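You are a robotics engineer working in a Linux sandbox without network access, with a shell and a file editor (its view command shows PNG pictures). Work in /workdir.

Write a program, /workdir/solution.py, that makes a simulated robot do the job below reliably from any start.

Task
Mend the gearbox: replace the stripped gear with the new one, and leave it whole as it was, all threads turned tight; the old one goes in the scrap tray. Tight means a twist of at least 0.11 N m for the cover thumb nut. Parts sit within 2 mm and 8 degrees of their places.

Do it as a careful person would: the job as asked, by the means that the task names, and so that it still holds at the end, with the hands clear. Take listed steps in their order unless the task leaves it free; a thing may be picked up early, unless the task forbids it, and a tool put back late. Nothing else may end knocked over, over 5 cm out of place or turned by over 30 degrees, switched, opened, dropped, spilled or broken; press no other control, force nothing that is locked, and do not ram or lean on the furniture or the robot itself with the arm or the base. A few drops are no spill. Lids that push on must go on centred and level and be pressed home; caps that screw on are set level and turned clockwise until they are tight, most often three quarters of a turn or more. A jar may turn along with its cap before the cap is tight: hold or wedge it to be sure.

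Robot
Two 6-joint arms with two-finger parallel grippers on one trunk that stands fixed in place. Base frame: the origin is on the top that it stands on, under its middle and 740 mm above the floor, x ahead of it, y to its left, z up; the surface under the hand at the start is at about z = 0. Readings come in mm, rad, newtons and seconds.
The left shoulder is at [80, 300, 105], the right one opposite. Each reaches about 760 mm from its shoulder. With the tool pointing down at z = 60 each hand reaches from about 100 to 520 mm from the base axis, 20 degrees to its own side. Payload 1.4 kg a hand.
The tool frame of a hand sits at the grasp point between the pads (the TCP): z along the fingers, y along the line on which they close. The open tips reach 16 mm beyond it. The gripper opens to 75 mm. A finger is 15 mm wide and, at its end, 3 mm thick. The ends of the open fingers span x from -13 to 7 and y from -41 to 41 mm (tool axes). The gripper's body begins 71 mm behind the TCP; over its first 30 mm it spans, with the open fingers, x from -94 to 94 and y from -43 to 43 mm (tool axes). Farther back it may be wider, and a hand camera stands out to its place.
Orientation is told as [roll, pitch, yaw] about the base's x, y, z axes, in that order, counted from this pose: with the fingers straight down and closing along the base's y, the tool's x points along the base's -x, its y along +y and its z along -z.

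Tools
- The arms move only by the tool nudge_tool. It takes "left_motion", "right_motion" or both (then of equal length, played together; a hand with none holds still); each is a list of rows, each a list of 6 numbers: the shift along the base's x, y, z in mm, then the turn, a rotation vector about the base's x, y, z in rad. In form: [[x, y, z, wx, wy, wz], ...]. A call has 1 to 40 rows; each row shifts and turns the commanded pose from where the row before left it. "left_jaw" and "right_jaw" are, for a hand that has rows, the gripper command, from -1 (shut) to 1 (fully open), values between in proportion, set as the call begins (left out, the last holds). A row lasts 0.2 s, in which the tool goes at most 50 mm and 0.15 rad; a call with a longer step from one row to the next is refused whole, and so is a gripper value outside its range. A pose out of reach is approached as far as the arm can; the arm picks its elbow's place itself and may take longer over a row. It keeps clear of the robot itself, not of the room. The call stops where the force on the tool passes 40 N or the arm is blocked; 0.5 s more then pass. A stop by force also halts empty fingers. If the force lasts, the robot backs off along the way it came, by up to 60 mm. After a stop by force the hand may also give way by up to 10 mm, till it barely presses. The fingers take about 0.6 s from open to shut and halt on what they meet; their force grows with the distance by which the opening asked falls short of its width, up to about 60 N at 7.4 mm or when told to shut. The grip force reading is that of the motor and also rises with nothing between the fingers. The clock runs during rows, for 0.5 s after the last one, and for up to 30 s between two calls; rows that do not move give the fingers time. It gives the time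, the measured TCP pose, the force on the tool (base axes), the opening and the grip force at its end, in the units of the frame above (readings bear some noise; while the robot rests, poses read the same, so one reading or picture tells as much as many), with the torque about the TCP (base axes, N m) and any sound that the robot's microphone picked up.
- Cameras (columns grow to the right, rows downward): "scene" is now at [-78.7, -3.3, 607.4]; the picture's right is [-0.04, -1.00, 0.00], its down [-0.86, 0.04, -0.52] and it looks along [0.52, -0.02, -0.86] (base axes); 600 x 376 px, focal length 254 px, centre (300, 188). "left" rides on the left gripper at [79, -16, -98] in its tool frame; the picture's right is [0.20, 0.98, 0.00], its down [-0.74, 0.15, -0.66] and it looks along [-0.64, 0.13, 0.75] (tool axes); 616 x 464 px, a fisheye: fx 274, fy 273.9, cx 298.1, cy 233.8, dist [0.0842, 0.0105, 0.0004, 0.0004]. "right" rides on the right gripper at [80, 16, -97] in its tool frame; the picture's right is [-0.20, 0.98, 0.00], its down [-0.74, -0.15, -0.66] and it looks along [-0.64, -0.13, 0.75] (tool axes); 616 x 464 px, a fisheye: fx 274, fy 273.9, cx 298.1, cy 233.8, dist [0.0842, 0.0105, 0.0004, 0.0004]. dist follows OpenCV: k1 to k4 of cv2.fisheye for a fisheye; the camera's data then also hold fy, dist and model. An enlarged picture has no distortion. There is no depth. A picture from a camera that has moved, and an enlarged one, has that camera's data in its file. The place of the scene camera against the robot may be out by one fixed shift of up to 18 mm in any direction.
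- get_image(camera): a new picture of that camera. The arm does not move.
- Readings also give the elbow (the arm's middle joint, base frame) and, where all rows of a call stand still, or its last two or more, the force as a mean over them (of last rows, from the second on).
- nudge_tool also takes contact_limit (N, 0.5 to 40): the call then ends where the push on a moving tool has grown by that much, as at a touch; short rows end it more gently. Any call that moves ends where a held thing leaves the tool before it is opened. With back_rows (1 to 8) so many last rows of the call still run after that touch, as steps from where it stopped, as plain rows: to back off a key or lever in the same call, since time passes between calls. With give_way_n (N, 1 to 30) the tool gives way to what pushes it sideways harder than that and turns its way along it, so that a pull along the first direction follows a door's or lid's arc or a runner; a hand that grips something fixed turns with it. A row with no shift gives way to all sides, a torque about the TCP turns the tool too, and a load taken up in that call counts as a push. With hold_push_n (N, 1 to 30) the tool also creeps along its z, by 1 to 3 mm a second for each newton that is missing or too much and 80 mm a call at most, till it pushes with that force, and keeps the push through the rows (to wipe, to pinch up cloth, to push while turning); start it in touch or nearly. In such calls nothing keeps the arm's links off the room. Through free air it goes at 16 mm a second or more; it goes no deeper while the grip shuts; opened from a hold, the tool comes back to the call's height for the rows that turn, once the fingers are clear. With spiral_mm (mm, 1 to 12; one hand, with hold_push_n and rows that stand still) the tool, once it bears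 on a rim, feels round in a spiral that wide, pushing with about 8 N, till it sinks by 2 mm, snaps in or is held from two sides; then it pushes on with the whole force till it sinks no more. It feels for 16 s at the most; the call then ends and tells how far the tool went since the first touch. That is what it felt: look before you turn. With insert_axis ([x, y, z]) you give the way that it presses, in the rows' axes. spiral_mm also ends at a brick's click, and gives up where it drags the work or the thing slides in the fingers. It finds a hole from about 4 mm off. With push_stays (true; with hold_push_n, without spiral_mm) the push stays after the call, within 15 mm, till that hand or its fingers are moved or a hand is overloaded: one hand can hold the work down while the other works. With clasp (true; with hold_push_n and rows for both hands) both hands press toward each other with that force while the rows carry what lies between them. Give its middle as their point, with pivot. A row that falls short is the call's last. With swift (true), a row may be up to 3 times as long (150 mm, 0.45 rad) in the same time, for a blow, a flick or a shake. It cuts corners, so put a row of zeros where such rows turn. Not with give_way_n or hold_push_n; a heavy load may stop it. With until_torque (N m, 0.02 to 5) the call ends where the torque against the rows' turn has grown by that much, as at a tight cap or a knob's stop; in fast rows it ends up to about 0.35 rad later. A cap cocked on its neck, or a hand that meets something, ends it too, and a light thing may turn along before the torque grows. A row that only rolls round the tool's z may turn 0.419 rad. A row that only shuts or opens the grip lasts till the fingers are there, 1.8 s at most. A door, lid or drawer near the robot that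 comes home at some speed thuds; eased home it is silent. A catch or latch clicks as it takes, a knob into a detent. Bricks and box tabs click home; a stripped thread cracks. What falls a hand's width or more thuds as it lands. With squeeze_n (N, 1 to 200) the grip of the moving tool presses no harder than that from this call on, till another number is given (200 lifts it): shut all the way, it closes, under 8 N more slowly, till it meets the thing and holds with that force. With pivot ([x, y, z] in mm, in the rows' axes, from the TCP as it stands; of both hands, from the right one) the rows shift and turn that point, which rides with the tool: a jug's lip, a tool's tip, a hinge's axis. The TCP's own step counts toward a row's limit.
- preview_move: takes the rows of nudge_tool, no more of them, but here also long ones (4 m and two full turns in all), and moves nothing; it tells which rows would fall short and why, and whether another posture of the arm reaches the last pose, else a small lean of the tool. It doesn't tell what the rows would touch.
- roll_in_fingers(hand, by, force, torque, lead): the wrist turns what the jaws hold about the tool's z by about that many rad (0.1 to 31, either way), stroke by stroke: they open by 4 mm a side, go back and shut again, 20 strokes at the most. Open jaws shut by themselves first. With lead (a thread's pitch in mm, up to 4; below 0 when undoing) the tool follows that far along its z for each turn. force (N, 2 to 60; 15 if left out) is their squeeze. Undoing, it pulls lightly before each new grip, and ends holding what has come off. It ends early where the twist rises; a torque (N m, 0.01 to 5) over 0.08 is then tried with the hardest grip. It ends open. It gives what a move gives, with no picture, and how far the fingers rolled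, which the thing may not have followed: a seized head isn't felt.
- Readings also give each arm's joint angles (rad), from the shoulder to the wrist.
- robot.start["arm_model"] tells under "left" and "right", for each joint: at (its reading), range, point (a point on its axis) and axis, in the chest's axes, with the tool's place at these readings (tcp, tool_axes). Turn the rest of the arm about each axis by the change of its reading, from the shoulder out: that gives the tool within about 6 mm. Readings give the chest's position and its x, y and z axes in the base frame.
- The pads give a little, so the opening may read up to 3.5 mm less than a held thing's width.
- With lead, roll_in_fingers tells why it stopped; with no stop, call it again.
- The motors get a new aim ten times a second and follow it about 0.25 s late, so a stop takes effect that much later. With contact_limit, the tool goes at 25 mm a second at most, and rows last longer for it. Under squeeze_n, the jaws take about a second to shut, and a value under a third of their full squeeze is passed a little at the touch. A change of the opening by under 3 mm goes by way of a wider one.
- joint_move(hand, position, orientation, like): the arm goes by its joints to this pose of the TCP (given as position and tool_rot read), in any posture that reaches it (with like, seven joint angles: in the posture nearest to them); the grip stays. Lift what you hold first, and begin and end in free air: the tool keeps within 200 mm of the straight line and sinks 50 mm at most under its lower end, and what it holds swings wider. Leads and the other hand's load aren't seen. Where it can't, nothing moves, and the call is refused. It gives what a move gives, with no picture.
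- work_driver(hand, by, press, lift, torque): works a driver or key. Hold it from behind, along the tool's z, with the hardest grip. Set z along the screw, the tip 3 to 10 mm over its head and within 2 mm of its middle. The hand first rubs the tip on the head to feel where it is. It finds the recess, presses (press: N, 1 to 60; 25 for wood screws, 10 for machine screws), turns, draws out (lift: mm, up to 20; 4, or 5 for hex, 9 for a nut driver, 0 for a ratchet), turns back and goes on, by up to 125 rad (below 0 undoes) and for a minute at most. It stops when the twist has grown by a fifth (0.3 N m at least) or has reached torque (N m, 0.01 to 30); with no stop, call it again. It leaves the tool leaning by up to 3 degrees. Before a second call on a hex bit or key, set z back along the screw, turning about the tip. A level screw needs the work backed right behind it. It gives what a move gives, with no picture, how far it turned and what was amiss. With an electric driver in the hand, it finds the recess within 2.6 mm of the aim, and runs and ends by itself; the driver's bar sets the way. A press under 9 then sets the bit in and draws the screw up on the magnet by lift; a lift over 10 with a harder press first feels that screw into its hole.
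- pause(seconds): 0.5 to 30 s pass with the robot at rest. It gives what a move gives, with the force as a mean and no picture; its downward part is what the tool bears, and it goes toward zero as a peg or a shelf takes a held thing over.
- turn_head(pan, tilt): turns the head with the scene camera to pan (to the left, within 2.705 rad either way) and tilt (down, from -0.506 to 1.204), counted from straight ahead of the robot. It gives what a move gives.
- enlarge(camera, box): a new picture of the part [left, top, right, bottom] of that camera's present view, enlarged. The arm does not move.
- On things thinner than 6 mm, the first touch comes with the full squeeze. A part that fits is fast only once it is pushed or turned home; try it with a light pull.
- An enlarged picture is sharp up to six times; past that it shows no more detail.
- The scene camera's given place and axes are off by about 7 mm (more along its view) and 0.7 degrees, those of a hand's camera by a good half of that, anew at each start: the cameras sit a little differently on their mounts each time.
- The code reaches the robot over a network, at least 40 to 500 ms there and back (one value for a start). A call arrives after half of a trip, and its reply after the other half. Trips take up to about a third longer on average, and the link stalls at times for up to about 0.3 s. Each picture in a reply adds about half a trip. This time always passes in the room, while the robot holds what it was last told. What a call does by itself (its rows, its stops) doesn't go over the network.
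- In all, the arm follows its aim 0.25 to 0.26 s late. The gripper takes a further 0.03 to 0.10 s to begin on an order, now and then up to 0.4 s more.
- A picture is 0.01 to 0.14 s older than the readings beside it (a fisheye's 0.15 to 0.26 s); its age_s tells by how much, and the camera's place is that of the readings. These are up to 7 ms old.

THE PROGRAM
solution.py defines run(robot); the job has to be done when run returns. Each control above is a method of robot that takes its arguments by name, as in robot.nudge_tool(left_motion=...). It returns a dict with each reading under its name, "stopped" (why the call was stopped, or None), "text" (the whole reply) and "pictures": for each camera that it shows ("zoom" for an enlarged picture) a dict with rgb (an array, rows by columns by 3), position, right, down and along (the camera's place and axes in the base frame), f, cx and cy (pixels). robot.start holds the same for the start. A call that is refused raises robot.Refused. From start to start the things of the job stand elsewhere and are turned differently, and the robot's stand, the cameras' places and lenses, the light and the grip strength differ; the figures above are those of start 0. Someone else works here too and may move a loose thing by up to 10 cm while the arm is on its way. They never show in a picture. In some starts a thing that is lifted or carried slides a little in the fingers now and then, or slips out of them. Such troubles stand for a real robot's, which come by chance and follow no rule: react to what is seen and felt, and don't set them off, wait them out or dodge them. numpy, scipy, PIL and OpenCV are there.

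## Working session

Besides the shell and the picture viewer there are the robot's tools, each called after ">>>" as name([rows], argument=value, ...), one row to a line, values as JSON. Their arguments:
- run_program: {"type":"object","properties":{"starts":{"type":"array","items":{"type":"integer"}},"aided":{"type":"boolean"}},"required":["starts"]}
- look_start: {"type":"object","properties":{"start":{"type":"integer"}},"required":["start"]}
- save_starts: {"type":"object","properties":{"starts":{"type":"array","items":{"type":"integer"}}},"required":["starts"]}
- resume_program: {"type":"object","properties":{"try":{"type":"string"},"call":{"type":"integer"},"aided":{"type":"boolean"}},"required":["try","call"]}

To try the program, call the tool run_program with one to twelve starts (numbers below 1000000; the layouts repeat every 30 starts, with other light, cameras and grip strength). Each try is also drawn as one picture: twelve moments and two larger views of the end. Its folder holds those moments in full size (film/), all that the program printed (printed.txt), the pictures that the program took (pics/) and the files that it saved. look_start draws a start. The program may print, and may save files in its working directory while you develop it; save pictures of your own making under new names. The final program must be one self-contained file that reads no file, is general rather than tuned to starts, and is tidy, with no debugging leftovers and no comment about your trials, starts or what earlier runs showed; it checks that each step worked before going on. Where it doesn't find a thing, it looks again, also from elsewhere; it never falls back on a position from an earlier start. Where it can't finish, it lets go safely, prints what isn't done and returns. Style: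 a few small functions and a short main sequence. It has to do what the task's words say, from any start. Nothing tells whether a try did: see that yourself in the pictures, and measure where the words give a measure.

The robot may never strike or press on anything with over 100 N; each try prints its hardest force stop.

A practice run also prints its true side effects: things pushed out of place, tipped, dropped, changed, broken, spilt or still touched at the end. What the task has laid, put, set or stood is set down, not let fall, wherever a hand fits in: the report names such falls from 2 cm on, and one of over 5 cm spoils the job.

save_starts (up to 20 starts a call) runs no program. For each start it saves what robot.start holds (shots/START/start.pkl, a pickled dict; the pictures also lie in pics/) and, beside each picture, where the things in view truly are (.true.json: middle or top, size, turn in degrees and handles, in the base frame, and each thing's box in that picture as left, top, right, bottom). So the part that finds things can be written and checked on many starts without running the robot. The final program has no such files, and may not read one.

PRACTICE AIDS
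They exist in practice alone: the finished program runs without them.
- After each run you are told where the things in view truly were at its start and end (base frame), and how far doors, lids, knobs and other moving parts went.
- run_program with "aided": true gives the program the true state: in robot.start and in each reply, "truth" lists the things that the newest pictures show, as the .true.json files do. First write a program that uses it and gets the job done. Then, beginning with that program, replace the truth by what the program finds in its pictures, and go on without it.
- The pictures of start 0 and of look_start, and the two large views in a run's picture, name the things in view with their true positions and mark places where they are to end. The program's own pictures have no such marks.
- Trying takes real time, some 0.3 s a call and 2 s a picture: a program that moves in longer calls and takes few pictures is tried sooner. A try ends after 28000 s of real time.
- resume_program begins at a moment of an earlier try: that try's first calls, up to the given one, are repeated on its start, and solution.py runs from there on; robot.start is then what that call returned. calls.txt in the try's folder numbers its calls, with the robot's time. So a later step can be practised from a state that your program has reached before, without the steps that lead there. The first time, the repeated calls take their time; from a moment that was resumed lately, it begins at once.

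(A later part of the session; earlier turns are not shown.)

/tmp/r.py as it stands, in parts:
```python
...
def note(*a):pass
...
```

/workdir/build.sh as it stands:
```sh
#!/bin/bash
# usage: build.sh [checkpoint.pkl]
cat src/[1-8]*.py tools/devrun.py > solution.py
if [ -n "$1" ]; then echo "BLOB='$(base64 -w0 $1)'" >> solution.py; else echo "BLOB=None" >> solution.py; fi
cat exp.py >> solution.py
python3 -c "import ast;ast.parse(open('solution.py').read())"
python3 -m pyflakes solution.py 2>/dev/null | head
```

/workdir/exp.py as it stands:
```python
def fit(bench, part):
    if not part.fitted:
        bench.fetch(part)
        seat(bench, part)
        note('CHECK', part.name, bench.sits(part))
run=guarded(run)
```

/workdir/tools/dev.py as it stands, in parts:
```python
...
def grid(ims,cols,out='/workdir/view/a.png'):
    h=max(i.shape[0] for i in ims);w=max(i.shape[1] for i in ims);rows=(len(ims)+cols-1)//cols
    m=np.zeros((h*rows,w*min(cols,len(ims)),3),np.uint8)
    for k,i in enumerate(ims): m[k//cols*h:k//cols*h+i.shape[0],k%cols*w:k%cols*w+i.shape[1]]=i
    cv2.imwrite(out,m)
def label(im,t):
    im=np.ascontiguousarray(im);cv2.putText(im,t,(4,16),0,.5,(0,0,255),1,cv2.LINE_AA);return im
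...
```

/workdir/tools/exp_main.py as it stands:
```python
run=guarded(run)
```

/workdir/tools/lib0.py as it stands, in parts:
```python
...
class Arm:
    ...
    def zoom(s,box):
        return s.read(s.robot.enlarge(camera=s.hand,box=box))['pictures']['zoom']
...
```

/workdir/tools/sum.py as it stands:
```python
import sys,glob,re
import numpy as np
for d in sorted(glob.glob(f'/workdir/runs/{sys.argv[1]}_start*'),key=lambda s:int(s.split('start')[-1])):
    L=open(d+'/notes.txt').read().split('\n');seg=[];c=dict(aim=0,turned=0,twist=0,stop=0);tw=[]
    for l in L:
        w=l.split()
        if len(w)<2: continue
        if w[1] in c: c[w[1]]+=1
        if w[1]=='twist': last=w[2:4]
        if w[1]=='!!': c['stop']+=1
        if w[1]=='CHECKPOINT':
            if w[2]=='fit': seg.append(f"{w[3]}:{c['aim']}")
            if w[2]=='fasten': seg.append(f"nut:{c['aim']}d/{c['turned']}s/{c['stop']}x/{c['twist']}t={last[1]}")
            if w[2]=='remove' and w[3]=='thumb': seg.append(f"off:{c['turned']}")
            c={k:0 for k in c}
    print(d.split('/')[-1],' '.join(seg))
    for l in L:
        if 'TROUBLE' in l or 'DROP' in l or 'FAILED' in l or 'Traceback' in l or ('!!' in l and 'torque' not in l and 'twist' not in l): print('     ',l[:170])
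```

View /workdir/view/a.png

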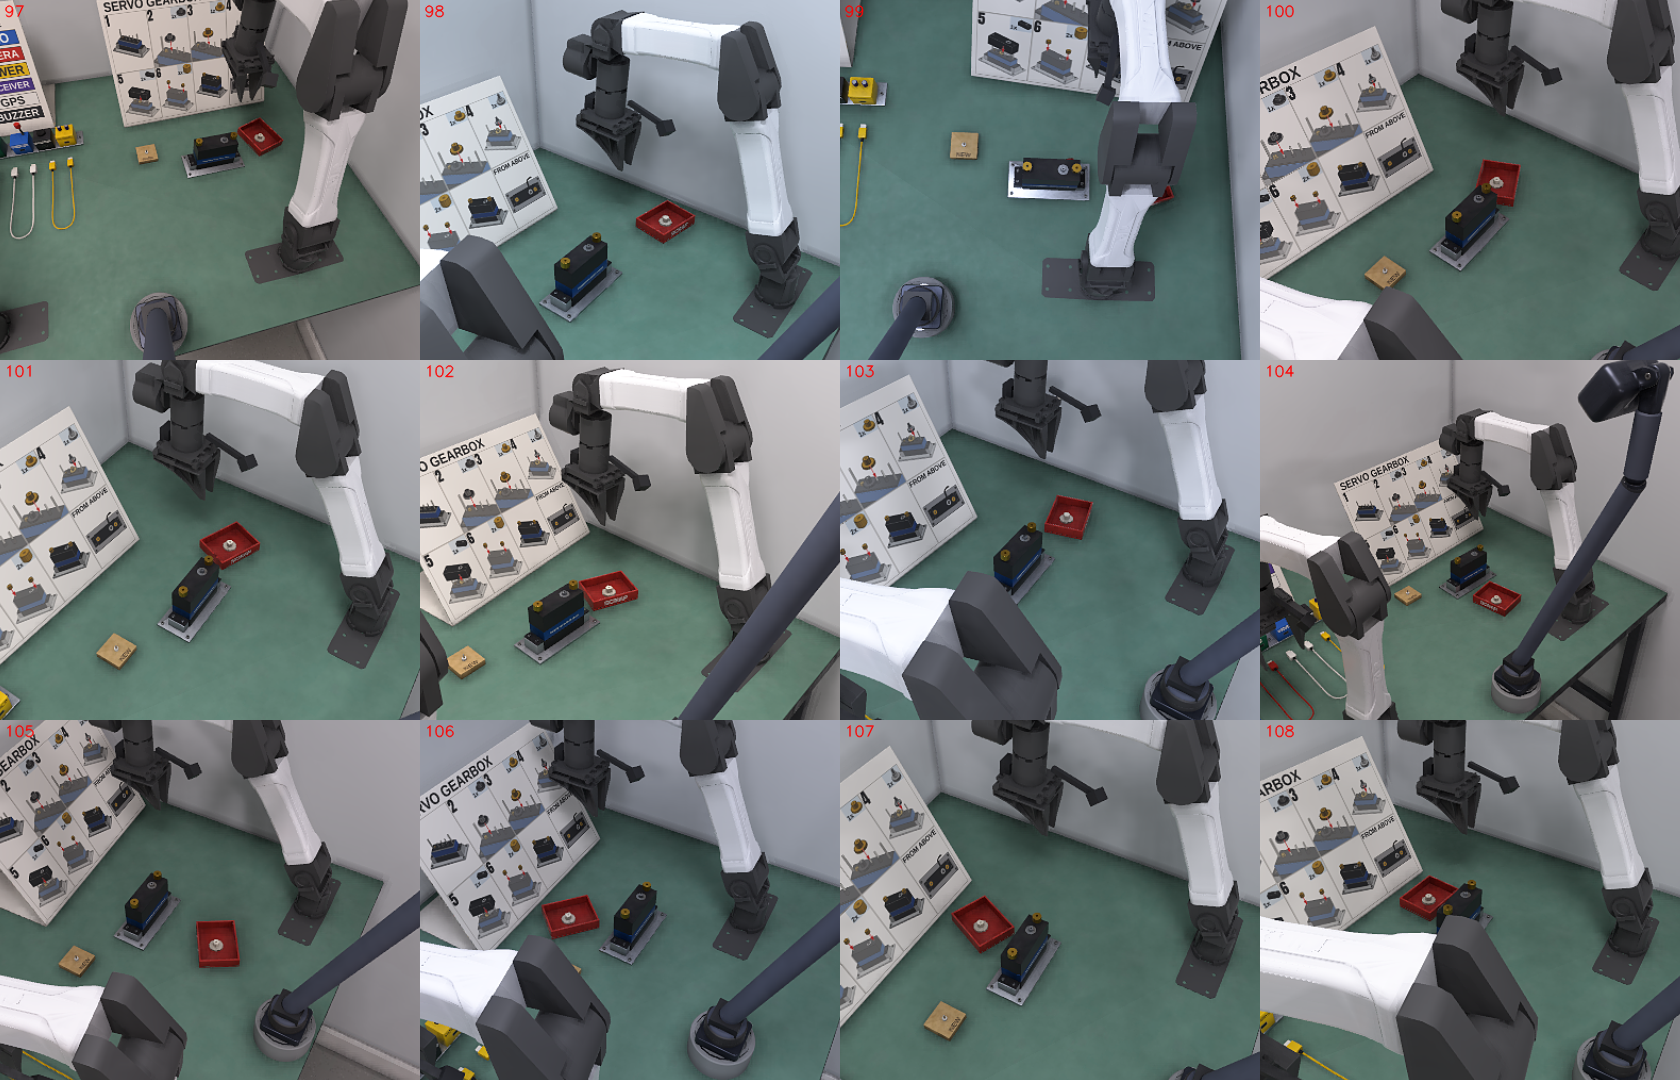

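View /workdir/runs/044_start99/film.png

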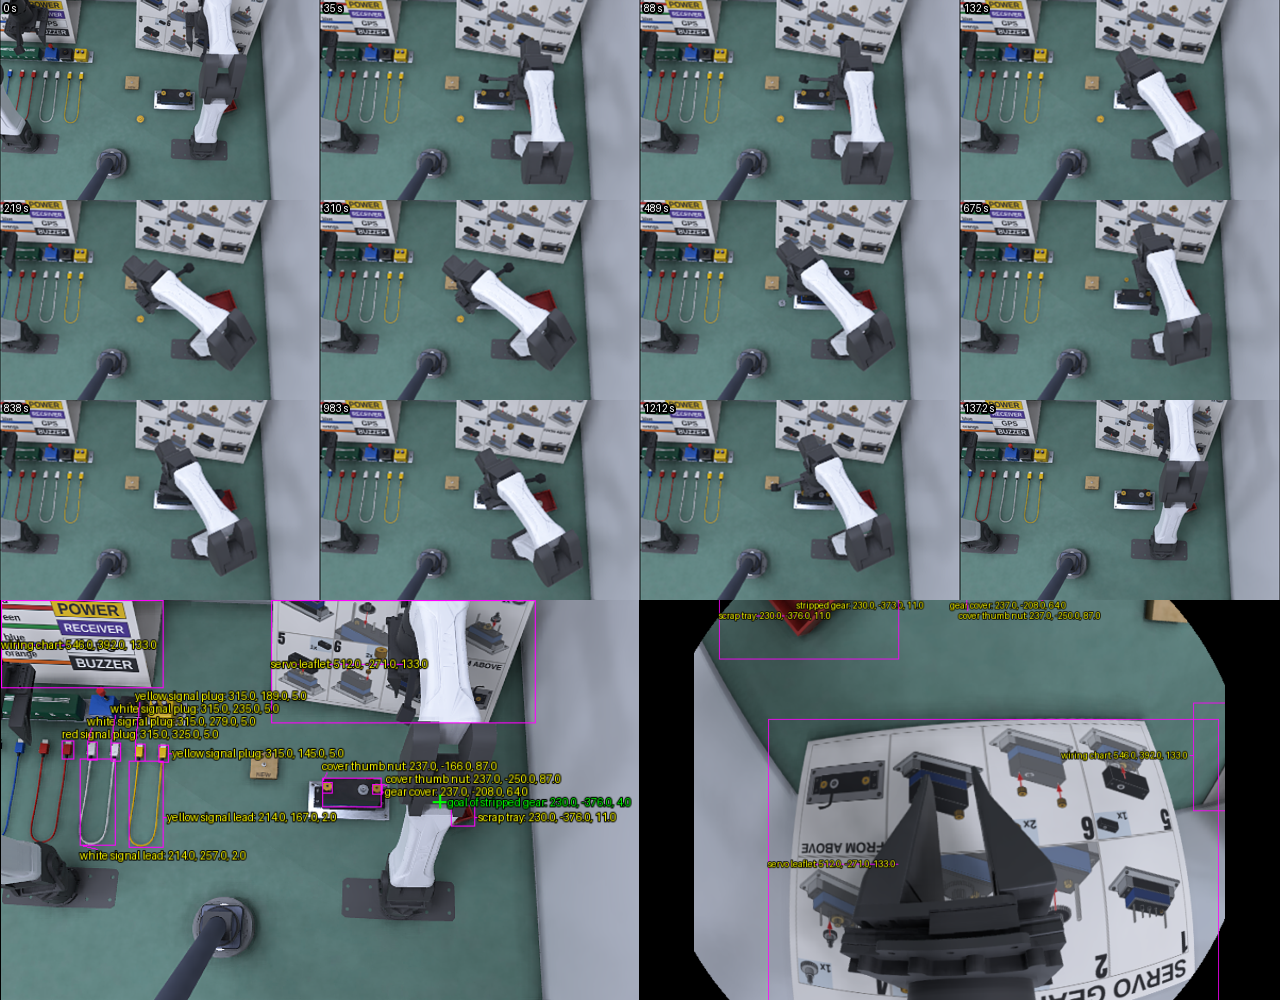

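```bash
cd /workdir; cat > /tmp/m.py <<'E'
import sys;sys.path.insert(0,'/workdir/tools')
from dev import *
def pics(s):
    calls=[l.split() for l in open(f'/workdir/runs/044_start{s}/calls.txt')]
    return sorted(glob.glob(f'/workdir/runs/044_start{s}/pics/*zoom.png')),calls
def small(f,t,n=230):
    a=cv2.imread(f);k=n/max(a.shape[:2]);return label(cv2.resize(a,None,fx=k,fy=k,interpolation=cv2.INTER_AREA),t)
ims=[]
for s in (99,101,104,106,107):
    F,_=pics(s);best=[]
    for f in F:
        a=cv2.imread(f).astype(float)+6;h,w=a.shape[:2]
        if abs(h-w)>6: continue
        c=a[int(h*.3):int(h*.7),int(w*.3):int(w*.7)]
        brass=(np.log(c[...,1]/c[...,0])>.6).mean();blue=(np.log(a[...,0]/a[...,2])>.9).mean()
        best.append((brass*(blue>.008),f))
    f=max(best)[1];ims.append(small(f,f'{s} {os.path.basename(f)[:3]}',300))
grid(ims,5)
for s in (98,99,100):
    F,calls=pics(s);print(s,len(F),sum(c[-1]=='enlarge' for c in calls))
    t=np.array([float(c[1]) for c in calls]);d=np.diff(t,prepend=0)
    print(''.join('e' if c[-1]=='enlarge' else 'G' if c[-1]=='get_image' else '#' if x>4.5 else '.' for c,x in zip(calls,d)))
E
python3 /tmp/m.py
```

```text
98 114 114
...e.e.eG.eG.eG.e.e.e.#..#..#..e..#....#..#..e..#..#..#..e.#..#..........e.e.e...#....#..#..e..#....#...#..e#...#..#..e..#..#..........e.e................e.e................e.e........G.G........G.Ge#G.Ge#Ge#e............#ee.ee.e...e..e...e.e....e...e...e..e...ee.e.............ee.ee.e...e...e..e.e..e..e...e.e....e.e..ee.e...e...e...e.e....e..e...ee.e...........ee.ee.e...e...e..e...ee.e..........ee.ee.e...e...e...e.e#....e.e.e.#..#...#.e#.#..#.e.#...#..#.e.............#.e..........e...........ee.ee.e...e...e..e.e#....e.e.e.#.#.#.e.#..#...#.e..#..#..#.e.#.............#.e..............#..
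99 100 100
...e.eG.eG.eG.e.e.e...#..#...#..e.#....#.#..#..e#..#..#..e.#...#..........e.e.e...#....#....#.#e..#....#.##..e#..#....#.#e.#..#..........e.e...............e.e.............e.e......G........G.Ge..Ge#e.............ee.ee.e...e...e..e...ee.e..........ee.ee.e..e..e...ee.e.........ee.ee.e.e...e..e...ee.e..........ee.ee.e...e...e...e.e#....e.e.e..####.##e.##..#.#.e..............e......................e#............e.......................e...............e........................e..............e......................e...ee#e.e.e.............................e...........ee.ee.e...e.e#....e.e.e.##.###.e##..###.e..#..#.#.e..........#.....e.........................e..................
100 110 110
...e.e.eG.eG.eG.e.e.e..#.#..#.#.#.#e..#.#..#.#.#.#e.#.#..#.##.#e.#.#.#...........e.e.e...#.##..#.#e#.#..#.#..#.#e#.#.#.#.#.#e#.#.#..........e.e..............e.e.................e.e.......G........G.Ge#Ge#.e.Ge#e.......................#e..........#ee.ee.e...e...e...e.e....e..e...ee.e.G..G#.Geeee#Geeee#Geeee#Ge#e.............ee.ee.e...e...e...e..e...ee.e...........ee.ee.e...e..e...ee.e...........ee.ee.e...e...e.e#....e.e.e...###.#.e##.####e..##..####e..#...............e..........ee.ee.e...e...e.e.e#....e.e.e...####.##e##..####e.##..####e#............#.e...........#
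```

View /workdir/view/a.png

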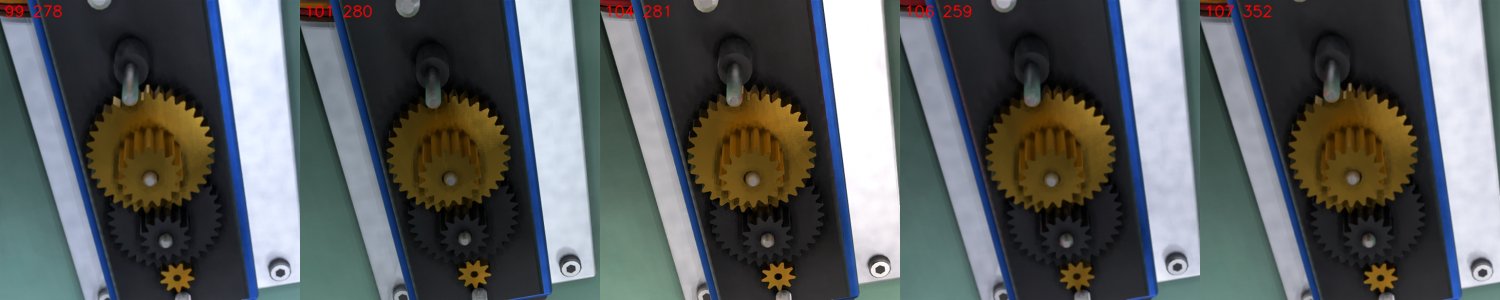

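```bash
cd /workdir; cp solution.py tools/solution_044.py; cp tools/exp_main.py exp.py; ./build.sh
```

```text
(no output)
```

>>> run_program(starts=[99], aided=true)

```text
start 99: the program ran to its end; ended at 1222 s after 584 calls; force stops 0; side effects: none; picture: runs/045_start99/film.png
truly, at the start (base frame, mm): new gear middle [162.0, -86.0, 7.0], turned -60.0 degrees; gear cover middle [237.0, -208.0, 64.0], turned -90.0 degrees; cover thumb nut middle [237.0, -166.0, 87.0], turned -90.0 degrees; cover thumb nut middle [237.0, -250.0, 87.0], turned -90.0 degrees; scrap tray top [230.0, -376.0, 4.0], turned -71.0 degrees; servo leaflet middle [512.0, -271.0, 133.0], turned -97.0 degrees; white signal plug middle [315.0, 279.0, 5.0], turned -90.0 degrees; red signal plug middle [315.0, 325.0, 5.0], turned -90.0 degrees; white signal plug middle [315.0, 235.0, 5.0], turned -90.0 degrees; yellow signal plug middle [315.0, 189.0, 5.0], turned -90.0 degrees; wiring chart middle [546.0, 392.0, 133.0], turned -90.0 degrees; yellow signal plug middle [315.0, 145.0, 5.0], turned -90.0 degrees; scrap tray middle [230.0, -376.0, 11.0], turned -71.0 degrees; white signal lead middle [214.0, 257.0, 2.0]; yellow signal lead middle [214.0, 167.0, 2.0]; spare gear block middle [297.0, -48.0, 12.0], turned -90.0 degrees
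truly, at the end (base frame, mm): steel output gear middle [237.0, -228.0, 73.0], turned -82.0 degrees; gear cover middle [237.0, -208.0, 64.0], turned -90.0 degrees; cover thumb nut middle [237.0, -166.0, 87.0], turned -133.0 degrees; cover thumb nut middle [237.0, -250.0, 87.0], turned -106.0 degrees; stripped gear middle [231.0, -371.0, 11.0], turned -90.0 degrees; scrap tray top [230.0, -376.0, 4.0], turned -71.0 degrees; servo leaflet middle [512.0, -271.0, 133.0], turned -97.0 degrees; red signal plug middle [315.0, 325.0, 5.0], turned -90.0 degrees; white signal plug middle [315.0, 279.0, 5.0], turned -90.0 degrees; white signal lead middle [214.0, 257.0, 2.0]; white signal plug middle [315.0, 235.0, 5.0], turned -90.0 degrees; scrap tray middle [230.0, -376.0, 11.0], turned -71.0 degrees; yellow signal plug middle [315.0, 189.0, 5.0], turned -90.0 degrees; yellow signal lead middle [214.0, 167.0, 2.0]; yellow signal plug middle [315.0, 145.0, 5.0], turned -90.0 degrees; wiring chart middle [546.0, 392.0, 133.0], turned -90.0 degrees
The gearbox is mended.
```

```bash
cd /workdir; cp tools/solution_044.py solution.py; python3 tools/sum.py 045; sed -n '/CHECKPOINT fit cover/,$p' runs/045_start99/notes.txt | grep "twist\|turned\|CHECK\|TROUBLE\|!!" | sed 's/ p \[.*rpy/ rpy/' | cut -c1-130 | head -150
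```

```text
045_start99 off:11 off:11 new:1 output:1 cover:1 nut:1d/15s/7x/52t=0.25 nut:1d/13s/4x/28t=0.32
[302] CHECKPOINT fit cover t 617.5 real 08:12:20
[347] turned t 695.6 rpy [  0.2  -0.4 -85.1] F [4.  1.3 1.2] T [-0.1   0.02  0.07] gap 14.5
[349] turned t 705.9 rpy [ -0.3   0.1 -84.7] F [2.9 0.9 0.1] T [ 0.11 -0.1   0.1 ] gap 14.0
[351] turned t 715.6 rpy [ -0.5   0.3 -84.7] F [3.8 2.2 1.7] T [-0.17  0.04  0.09] gap 14.4
[356] turned t 729.4 rpy [ -0.1  -0.8 -85.1] F [3.9 0.2 1. ] T [-0.02  0.08  0.06] gap 14.2
[358] turned t 740.0 rpy [  0.1  -0.6 -85.1] F [2.7 0.9 3.1] T [-0.17  0.02  0.08] gap 14.6
[362] turned t 752.7 rpy [ -0.4  -0.6 -85.3] F [2.8 1.3 2. ] T [-0.16 -0.23  0.04] gap 14.6
[365] turned t 765.2 rpy [  0.1  -0.6 -85.2] F [1.1 2.2 0.5] T [-0.01  0.06  0.02] gap 13.7
[367] turned t 775.6 rpy [  0.3  -0.3 -85.1] F [2.9 2.1 2.4] T [-0.24  0.27  0.08] gap 14.8
[370]    !! stopped in row 9 (right hand): the torque grew by the amount asked; the commanded pose is  {}
[370] turned t 784.3 rpy [ 0.1 -0.  94.6] F [1.  2.5 2.5] T [-0.16 -0.32 -0.11] gap 14.0
[375] twist 5.0 -0.05 0.39 14.7
[376] twist 10.0 -0.0 0.74 14.7
[377] twist 15.0 0.02 0.59 14.7
[378] twist 20.0 0.02 0.85 14.7
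[379] twist 25.0 0.02 0.38 14.7
[380] twist 30.0 -0.02 0.57 14.7
[381] twist 35.0 -0.03 0.82 14.7
[384]    !! stopped in row 8 (right hand): the torque grew by the amount asked; the commanded pose is  {}
[384] turned t 810.0 rpy [  0.2   0.3 101. ] F [ 1.7 -0.1  0.9] T [-0.07 -0.11 -0.07] gap 14.0
[387] twist 5.0 -0.01 0.55 14.6
[388] twist 10.0 -0.03 0.81 14.6
[389] twist 15.0 0.06 0.94 14.5
[390] twist 20.0 0.03 0.85 14.5
[391] twist 25.0 0.03 0.95 14.5
[392] twist 30.0 -0.0 0.63 14.5
[393] twist 35.0 0.01 0.76 14.5
[396]    !! stopped in row 9 (right hand): the torque grew by the amount asked; the commanded pose is  {}
[396] turned t 833.5 rpy [ 0.2  0.5 88.4] F [2.  1.6 1.2] T [-0.02 -0.12 -0.1 ] gap 14.1
[399] twist 5.0 -0.02 0.63 14.8
[400] twist 10.0 0.01 0.73 14.8
[401] twist 15.0 0.03 0.71 14.8
[402] twist 20.0 0.04 0.89 14.8
[403] twist 25.0 0.03 0.85 14.8
[404] twist 30.0 0.05 1.0 14.8
[405] twist 35.0 0.03 1.24 14.8
[407]    !! stopped in row 9 (right hand): the torque grew by the amount asked; the commanded pose is  {}
[407] turned t 855.1 rpy [ 0.2  0.5 78.7] F [0.9 1.2 0.7] T [-0.05 -0.13 -0.11] gap 14.6
[413] twist 5.0 0.01 1.04 14.1
[414] twist 10.0 0.03 0.94 14.1
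[415] twist 15.0 -0.03 1.02 14.1
[416] twist 20.0 0.02 1.12 14.1
[417] twist 25.0 -0.02 1.14 14.1
[418] twist 30.0 0.04 1.09 14.1
[419] twist 35.0 -0.0 0.65 14.3
[421]    !! stopped in row 10 (right hand): the torque grew by the amount asked; the commanded pose is {}
[421] turned t 879.8 rpy [-0.1  0.3 78.2] F [2.4 1.1 0.7] T [-0.06 -0.13 -0.1 ] gap 13.8
[424] twist 5.0 0.02 0.89 14.5
[425] twist 10.0 -0.0 0.78 14.5
[426] twist 15.0 0.03 1.3 14.5
[427] twist 20.0 0.01 1.07 14.5
[428] twist 25.0 0.03 1.03 14.5
[429] twist 30.0 0.05 0.73 14.5
[430] twist 35.0 0.05 0.61 14.5
[433]    !! stopped in row 9 (right hand): the torque grew by the amount asked; the commanded pose is  {}
[433] turned t 902.4 rpy [ 0.2  0.6 81.4] F [2.4 1.2 0.8] T [-0.1  -0.19 -0.06] gap 14.9
[438] twist 5.0 -0.0 0.6 14.7
[439] twist 10.0 -0.0 0.83 14.7
[440] twist 15.0 -0.0 0.85 14.7
[441] twist 20.0 0.03 0.94 14.7
[442] twist 25.0 0.02 0.66 14.6
[443] twist 30.0 0.03 0.77 14.6
[444] twist 35.0 0.02 0.97 14.6
[446]    !! stopped in row 8 (right hand): the torque grew by the amount asked; the commanded pose is  {}
[446] turned t 926.0 rpy [ 0.2  0.3 90.7] F [1.5 2.3 0.5] T [-0.22 -0.1  -0.13] gap 13.5
[450] twist 5.0 0.13 1.84 14.9
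[451] twist 10.0 0.1 1.9 14.9
[452] twist 15.0 0.11 2.23 14.9
[453] twist 20.0 0.11 2.49 14.9
[454] twist 25.0 0.19 2.24 14.9
[455] twist 30.0 0.18 2.42 14.9
[456] twist 35.0 0.25 2.56 14.9
[457] twist 40.0 0.24 2.84 14.9
[458] twist 45.0 0.27 2.58 14.9
[459] twist 50.0 0.25 2.58 14.8
[461] CHECKPOINT fasten thumb nut t 950.4 real 08:20:07
[500] turned t 1021.2 rpy [ -0.4  -0.3 -63.8] F [1.8 1.6 0.1] T [-0.1   0.02  0.1 ] gap 14.9
[503] turned t 1031.6 rpy [  0.2  -0.1 -64. ] F [3.  4.  0.9] T [-0.12 -0.04  0.08] gap 14.2
[507] turned t 1043.0 rpy [ -0.2  -0.  -64.2] F [0.5 1.8 0. ] T [-0.16  0.07  0.11] gap 14.7
[510] turned t 1055.1 rpy [  0.   -0.3 -63.9] F [3.  1.6 2. ] T [-0.08  0.09  0.07] gap 14.7
[512] turned t 1065.8 rpy [  0.2  -0.2 -63.8] F [1.7 3.5 1.1] T [-0.14 -0.04  0.08] gap 14.0
[514] turned t 1076.2 rpy [  0.2  -0.3 -64.2] F [4.5 3.6 0.8] T [-0.18  0.27  0.11] gap 14.8
[519] turned t 1089.2 rpy [ -0.6  -0.3 -63.9] F [3.2 1.  2. ] T [ 0.14 -0.14  0.07] gap 13.8
[523] turned t 1100.8 rpy [ -0.   -0.4 -63.7] F [3.4 4.  2.6] T [-0.24  0.2   0.07] gap 14.6
[526] turned t 1113.3 rpy [ -0.6  -0.6 -63.9] F [3.1 1.9 1.4] T [ 0.07 -0.01  0.08] gap 13.8
[530]    !! stopped in row 12 (right hand): the torque grew by the amount asked; the commanded pose is {}
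[530] turned t 1123.7 rpy [-0.1  0.3 66.9] F [3.1 1.7 1.3] T [ 0.05 -0.16 -0.14] gap 14.5
[534] twist 5.0 0.01 0.76 14.4
[535] twist 10.0 0.05 0.97 14.4
[536] twist 15.0 -0.02 0.76 14.4
[537] twist 20.0 0.05 1.26 14.4
[538] twist 25.0 0.0 0.89 14.3
[539] twist 30.0 0.04 1.03 14.3
[540] twist 35.0 0.0 1.01 14.3
[542]    !! stopped in row 8 (right hand): the torque grew by the amount asked; the commanded pose is  {}
[542] turned t 1146.6 rpy [  0.2   0.1 132.7] F [1.3 2.5 0.7] T [ 0.   -0.21 -0.07] gap 14.5
[548] twist 5.0 0.02 0.17 14.5
[549] twist 10.0 0.0 0.5 14.5
[550] twist 15.0 0.02 0.42 14.5
[551] twist 20.0 -0.01 0.56 14.5
[552] twist 25.0 0.04 0.53 14.5
[553] twist 30.0 0.02 0.69 14.5
[554] twist 35.0 0.0 0.42 14.5
[556]    !! stopped in row 8 (right hand): the torque grew by the amount asked; the commanded pose is  {}
[556] turned t 1171.0 rpy [  0.1   0.  132. ] F [-0.3  1.7 -0.3] T [ 0.14 -0.25 -0.09] gap 14.8
[559] twist 5.0 -0.02 0.68 15.0
[560] twist 10.0 0.04 0.99 15.0
[561] twist 15.0 0.05 1.41 15.0
[562] twist 20.0 0.07 0.8 15.0
[563] twist 25.0 0.03 1.14 15.0
[564] twist 30.0 0.03 1.66 15.0
[565] twist 35.0 0.06 1.61 15.0
[569]    !! stopped in row 9 (right hand): the torque grew by the amount asked; the commanded pose is  {}
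[569] turned t 1194.9 rpy [ -0.    0.4 100.6] F [1.5 3.3 2.7] T [ 0.04 -0.13 -0.16] gap 14.1
[574] twist 5.0 0.16 2.48 14.4
[575] twist 10.0 0.19 2.27 14.4
[576] twist 15.0 0.22 2.37 14.4
[577] twist 20.0 0.19 2.45 14.4
[578] twist 25.0 0.2 2.68 14.4
[579] twist 30.0 0.35 2.82 14.4
[580] twist 35.0 0.32 2.86 14.4
[582] CHECKPOINT fasten thumb nut t 1215.9 real 08:25:38
```

```bash
cd /workdir; cmp solution.py runs/044_start97/solution.py && echo "solution.py is the tidy version that was tried"; grep -c "note(\|truth\|#dbg\|open(\|pickle" solution.py; head -22 solution.py; grep -n "#" solution.py | grep -iv "# ------" | grep -i "start \|trial\|run \|earlier"
```

```text
solution.py is the tidy version that was tried
0
from dataclasses import dataclass
from functools import cache, cached_property
from itertools import islice, product

import cv2
import numpy as np
from scipy.ndimage import binary_fill_holes, binary_opening, distance_transform_edt, gaussian_filter
from scipy.optimize import least_squares
from scipy.spatial.transform import Rotation


# ---------------------------------------------------------------- poses (4 x 4, mm and rad)

X, Y, Z = np.eye(3)
DOWN = np.diag([-1.0, 1.0, -1.0])
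LEVER = 100.0                                   # mm that weigh as much as one rad


def pose(position=(0, 0, 0), axes=np.eye(3)):
    T = np.eye(4)
    T[:3, :3], T[:3, 3] = axes, position
    return T
```

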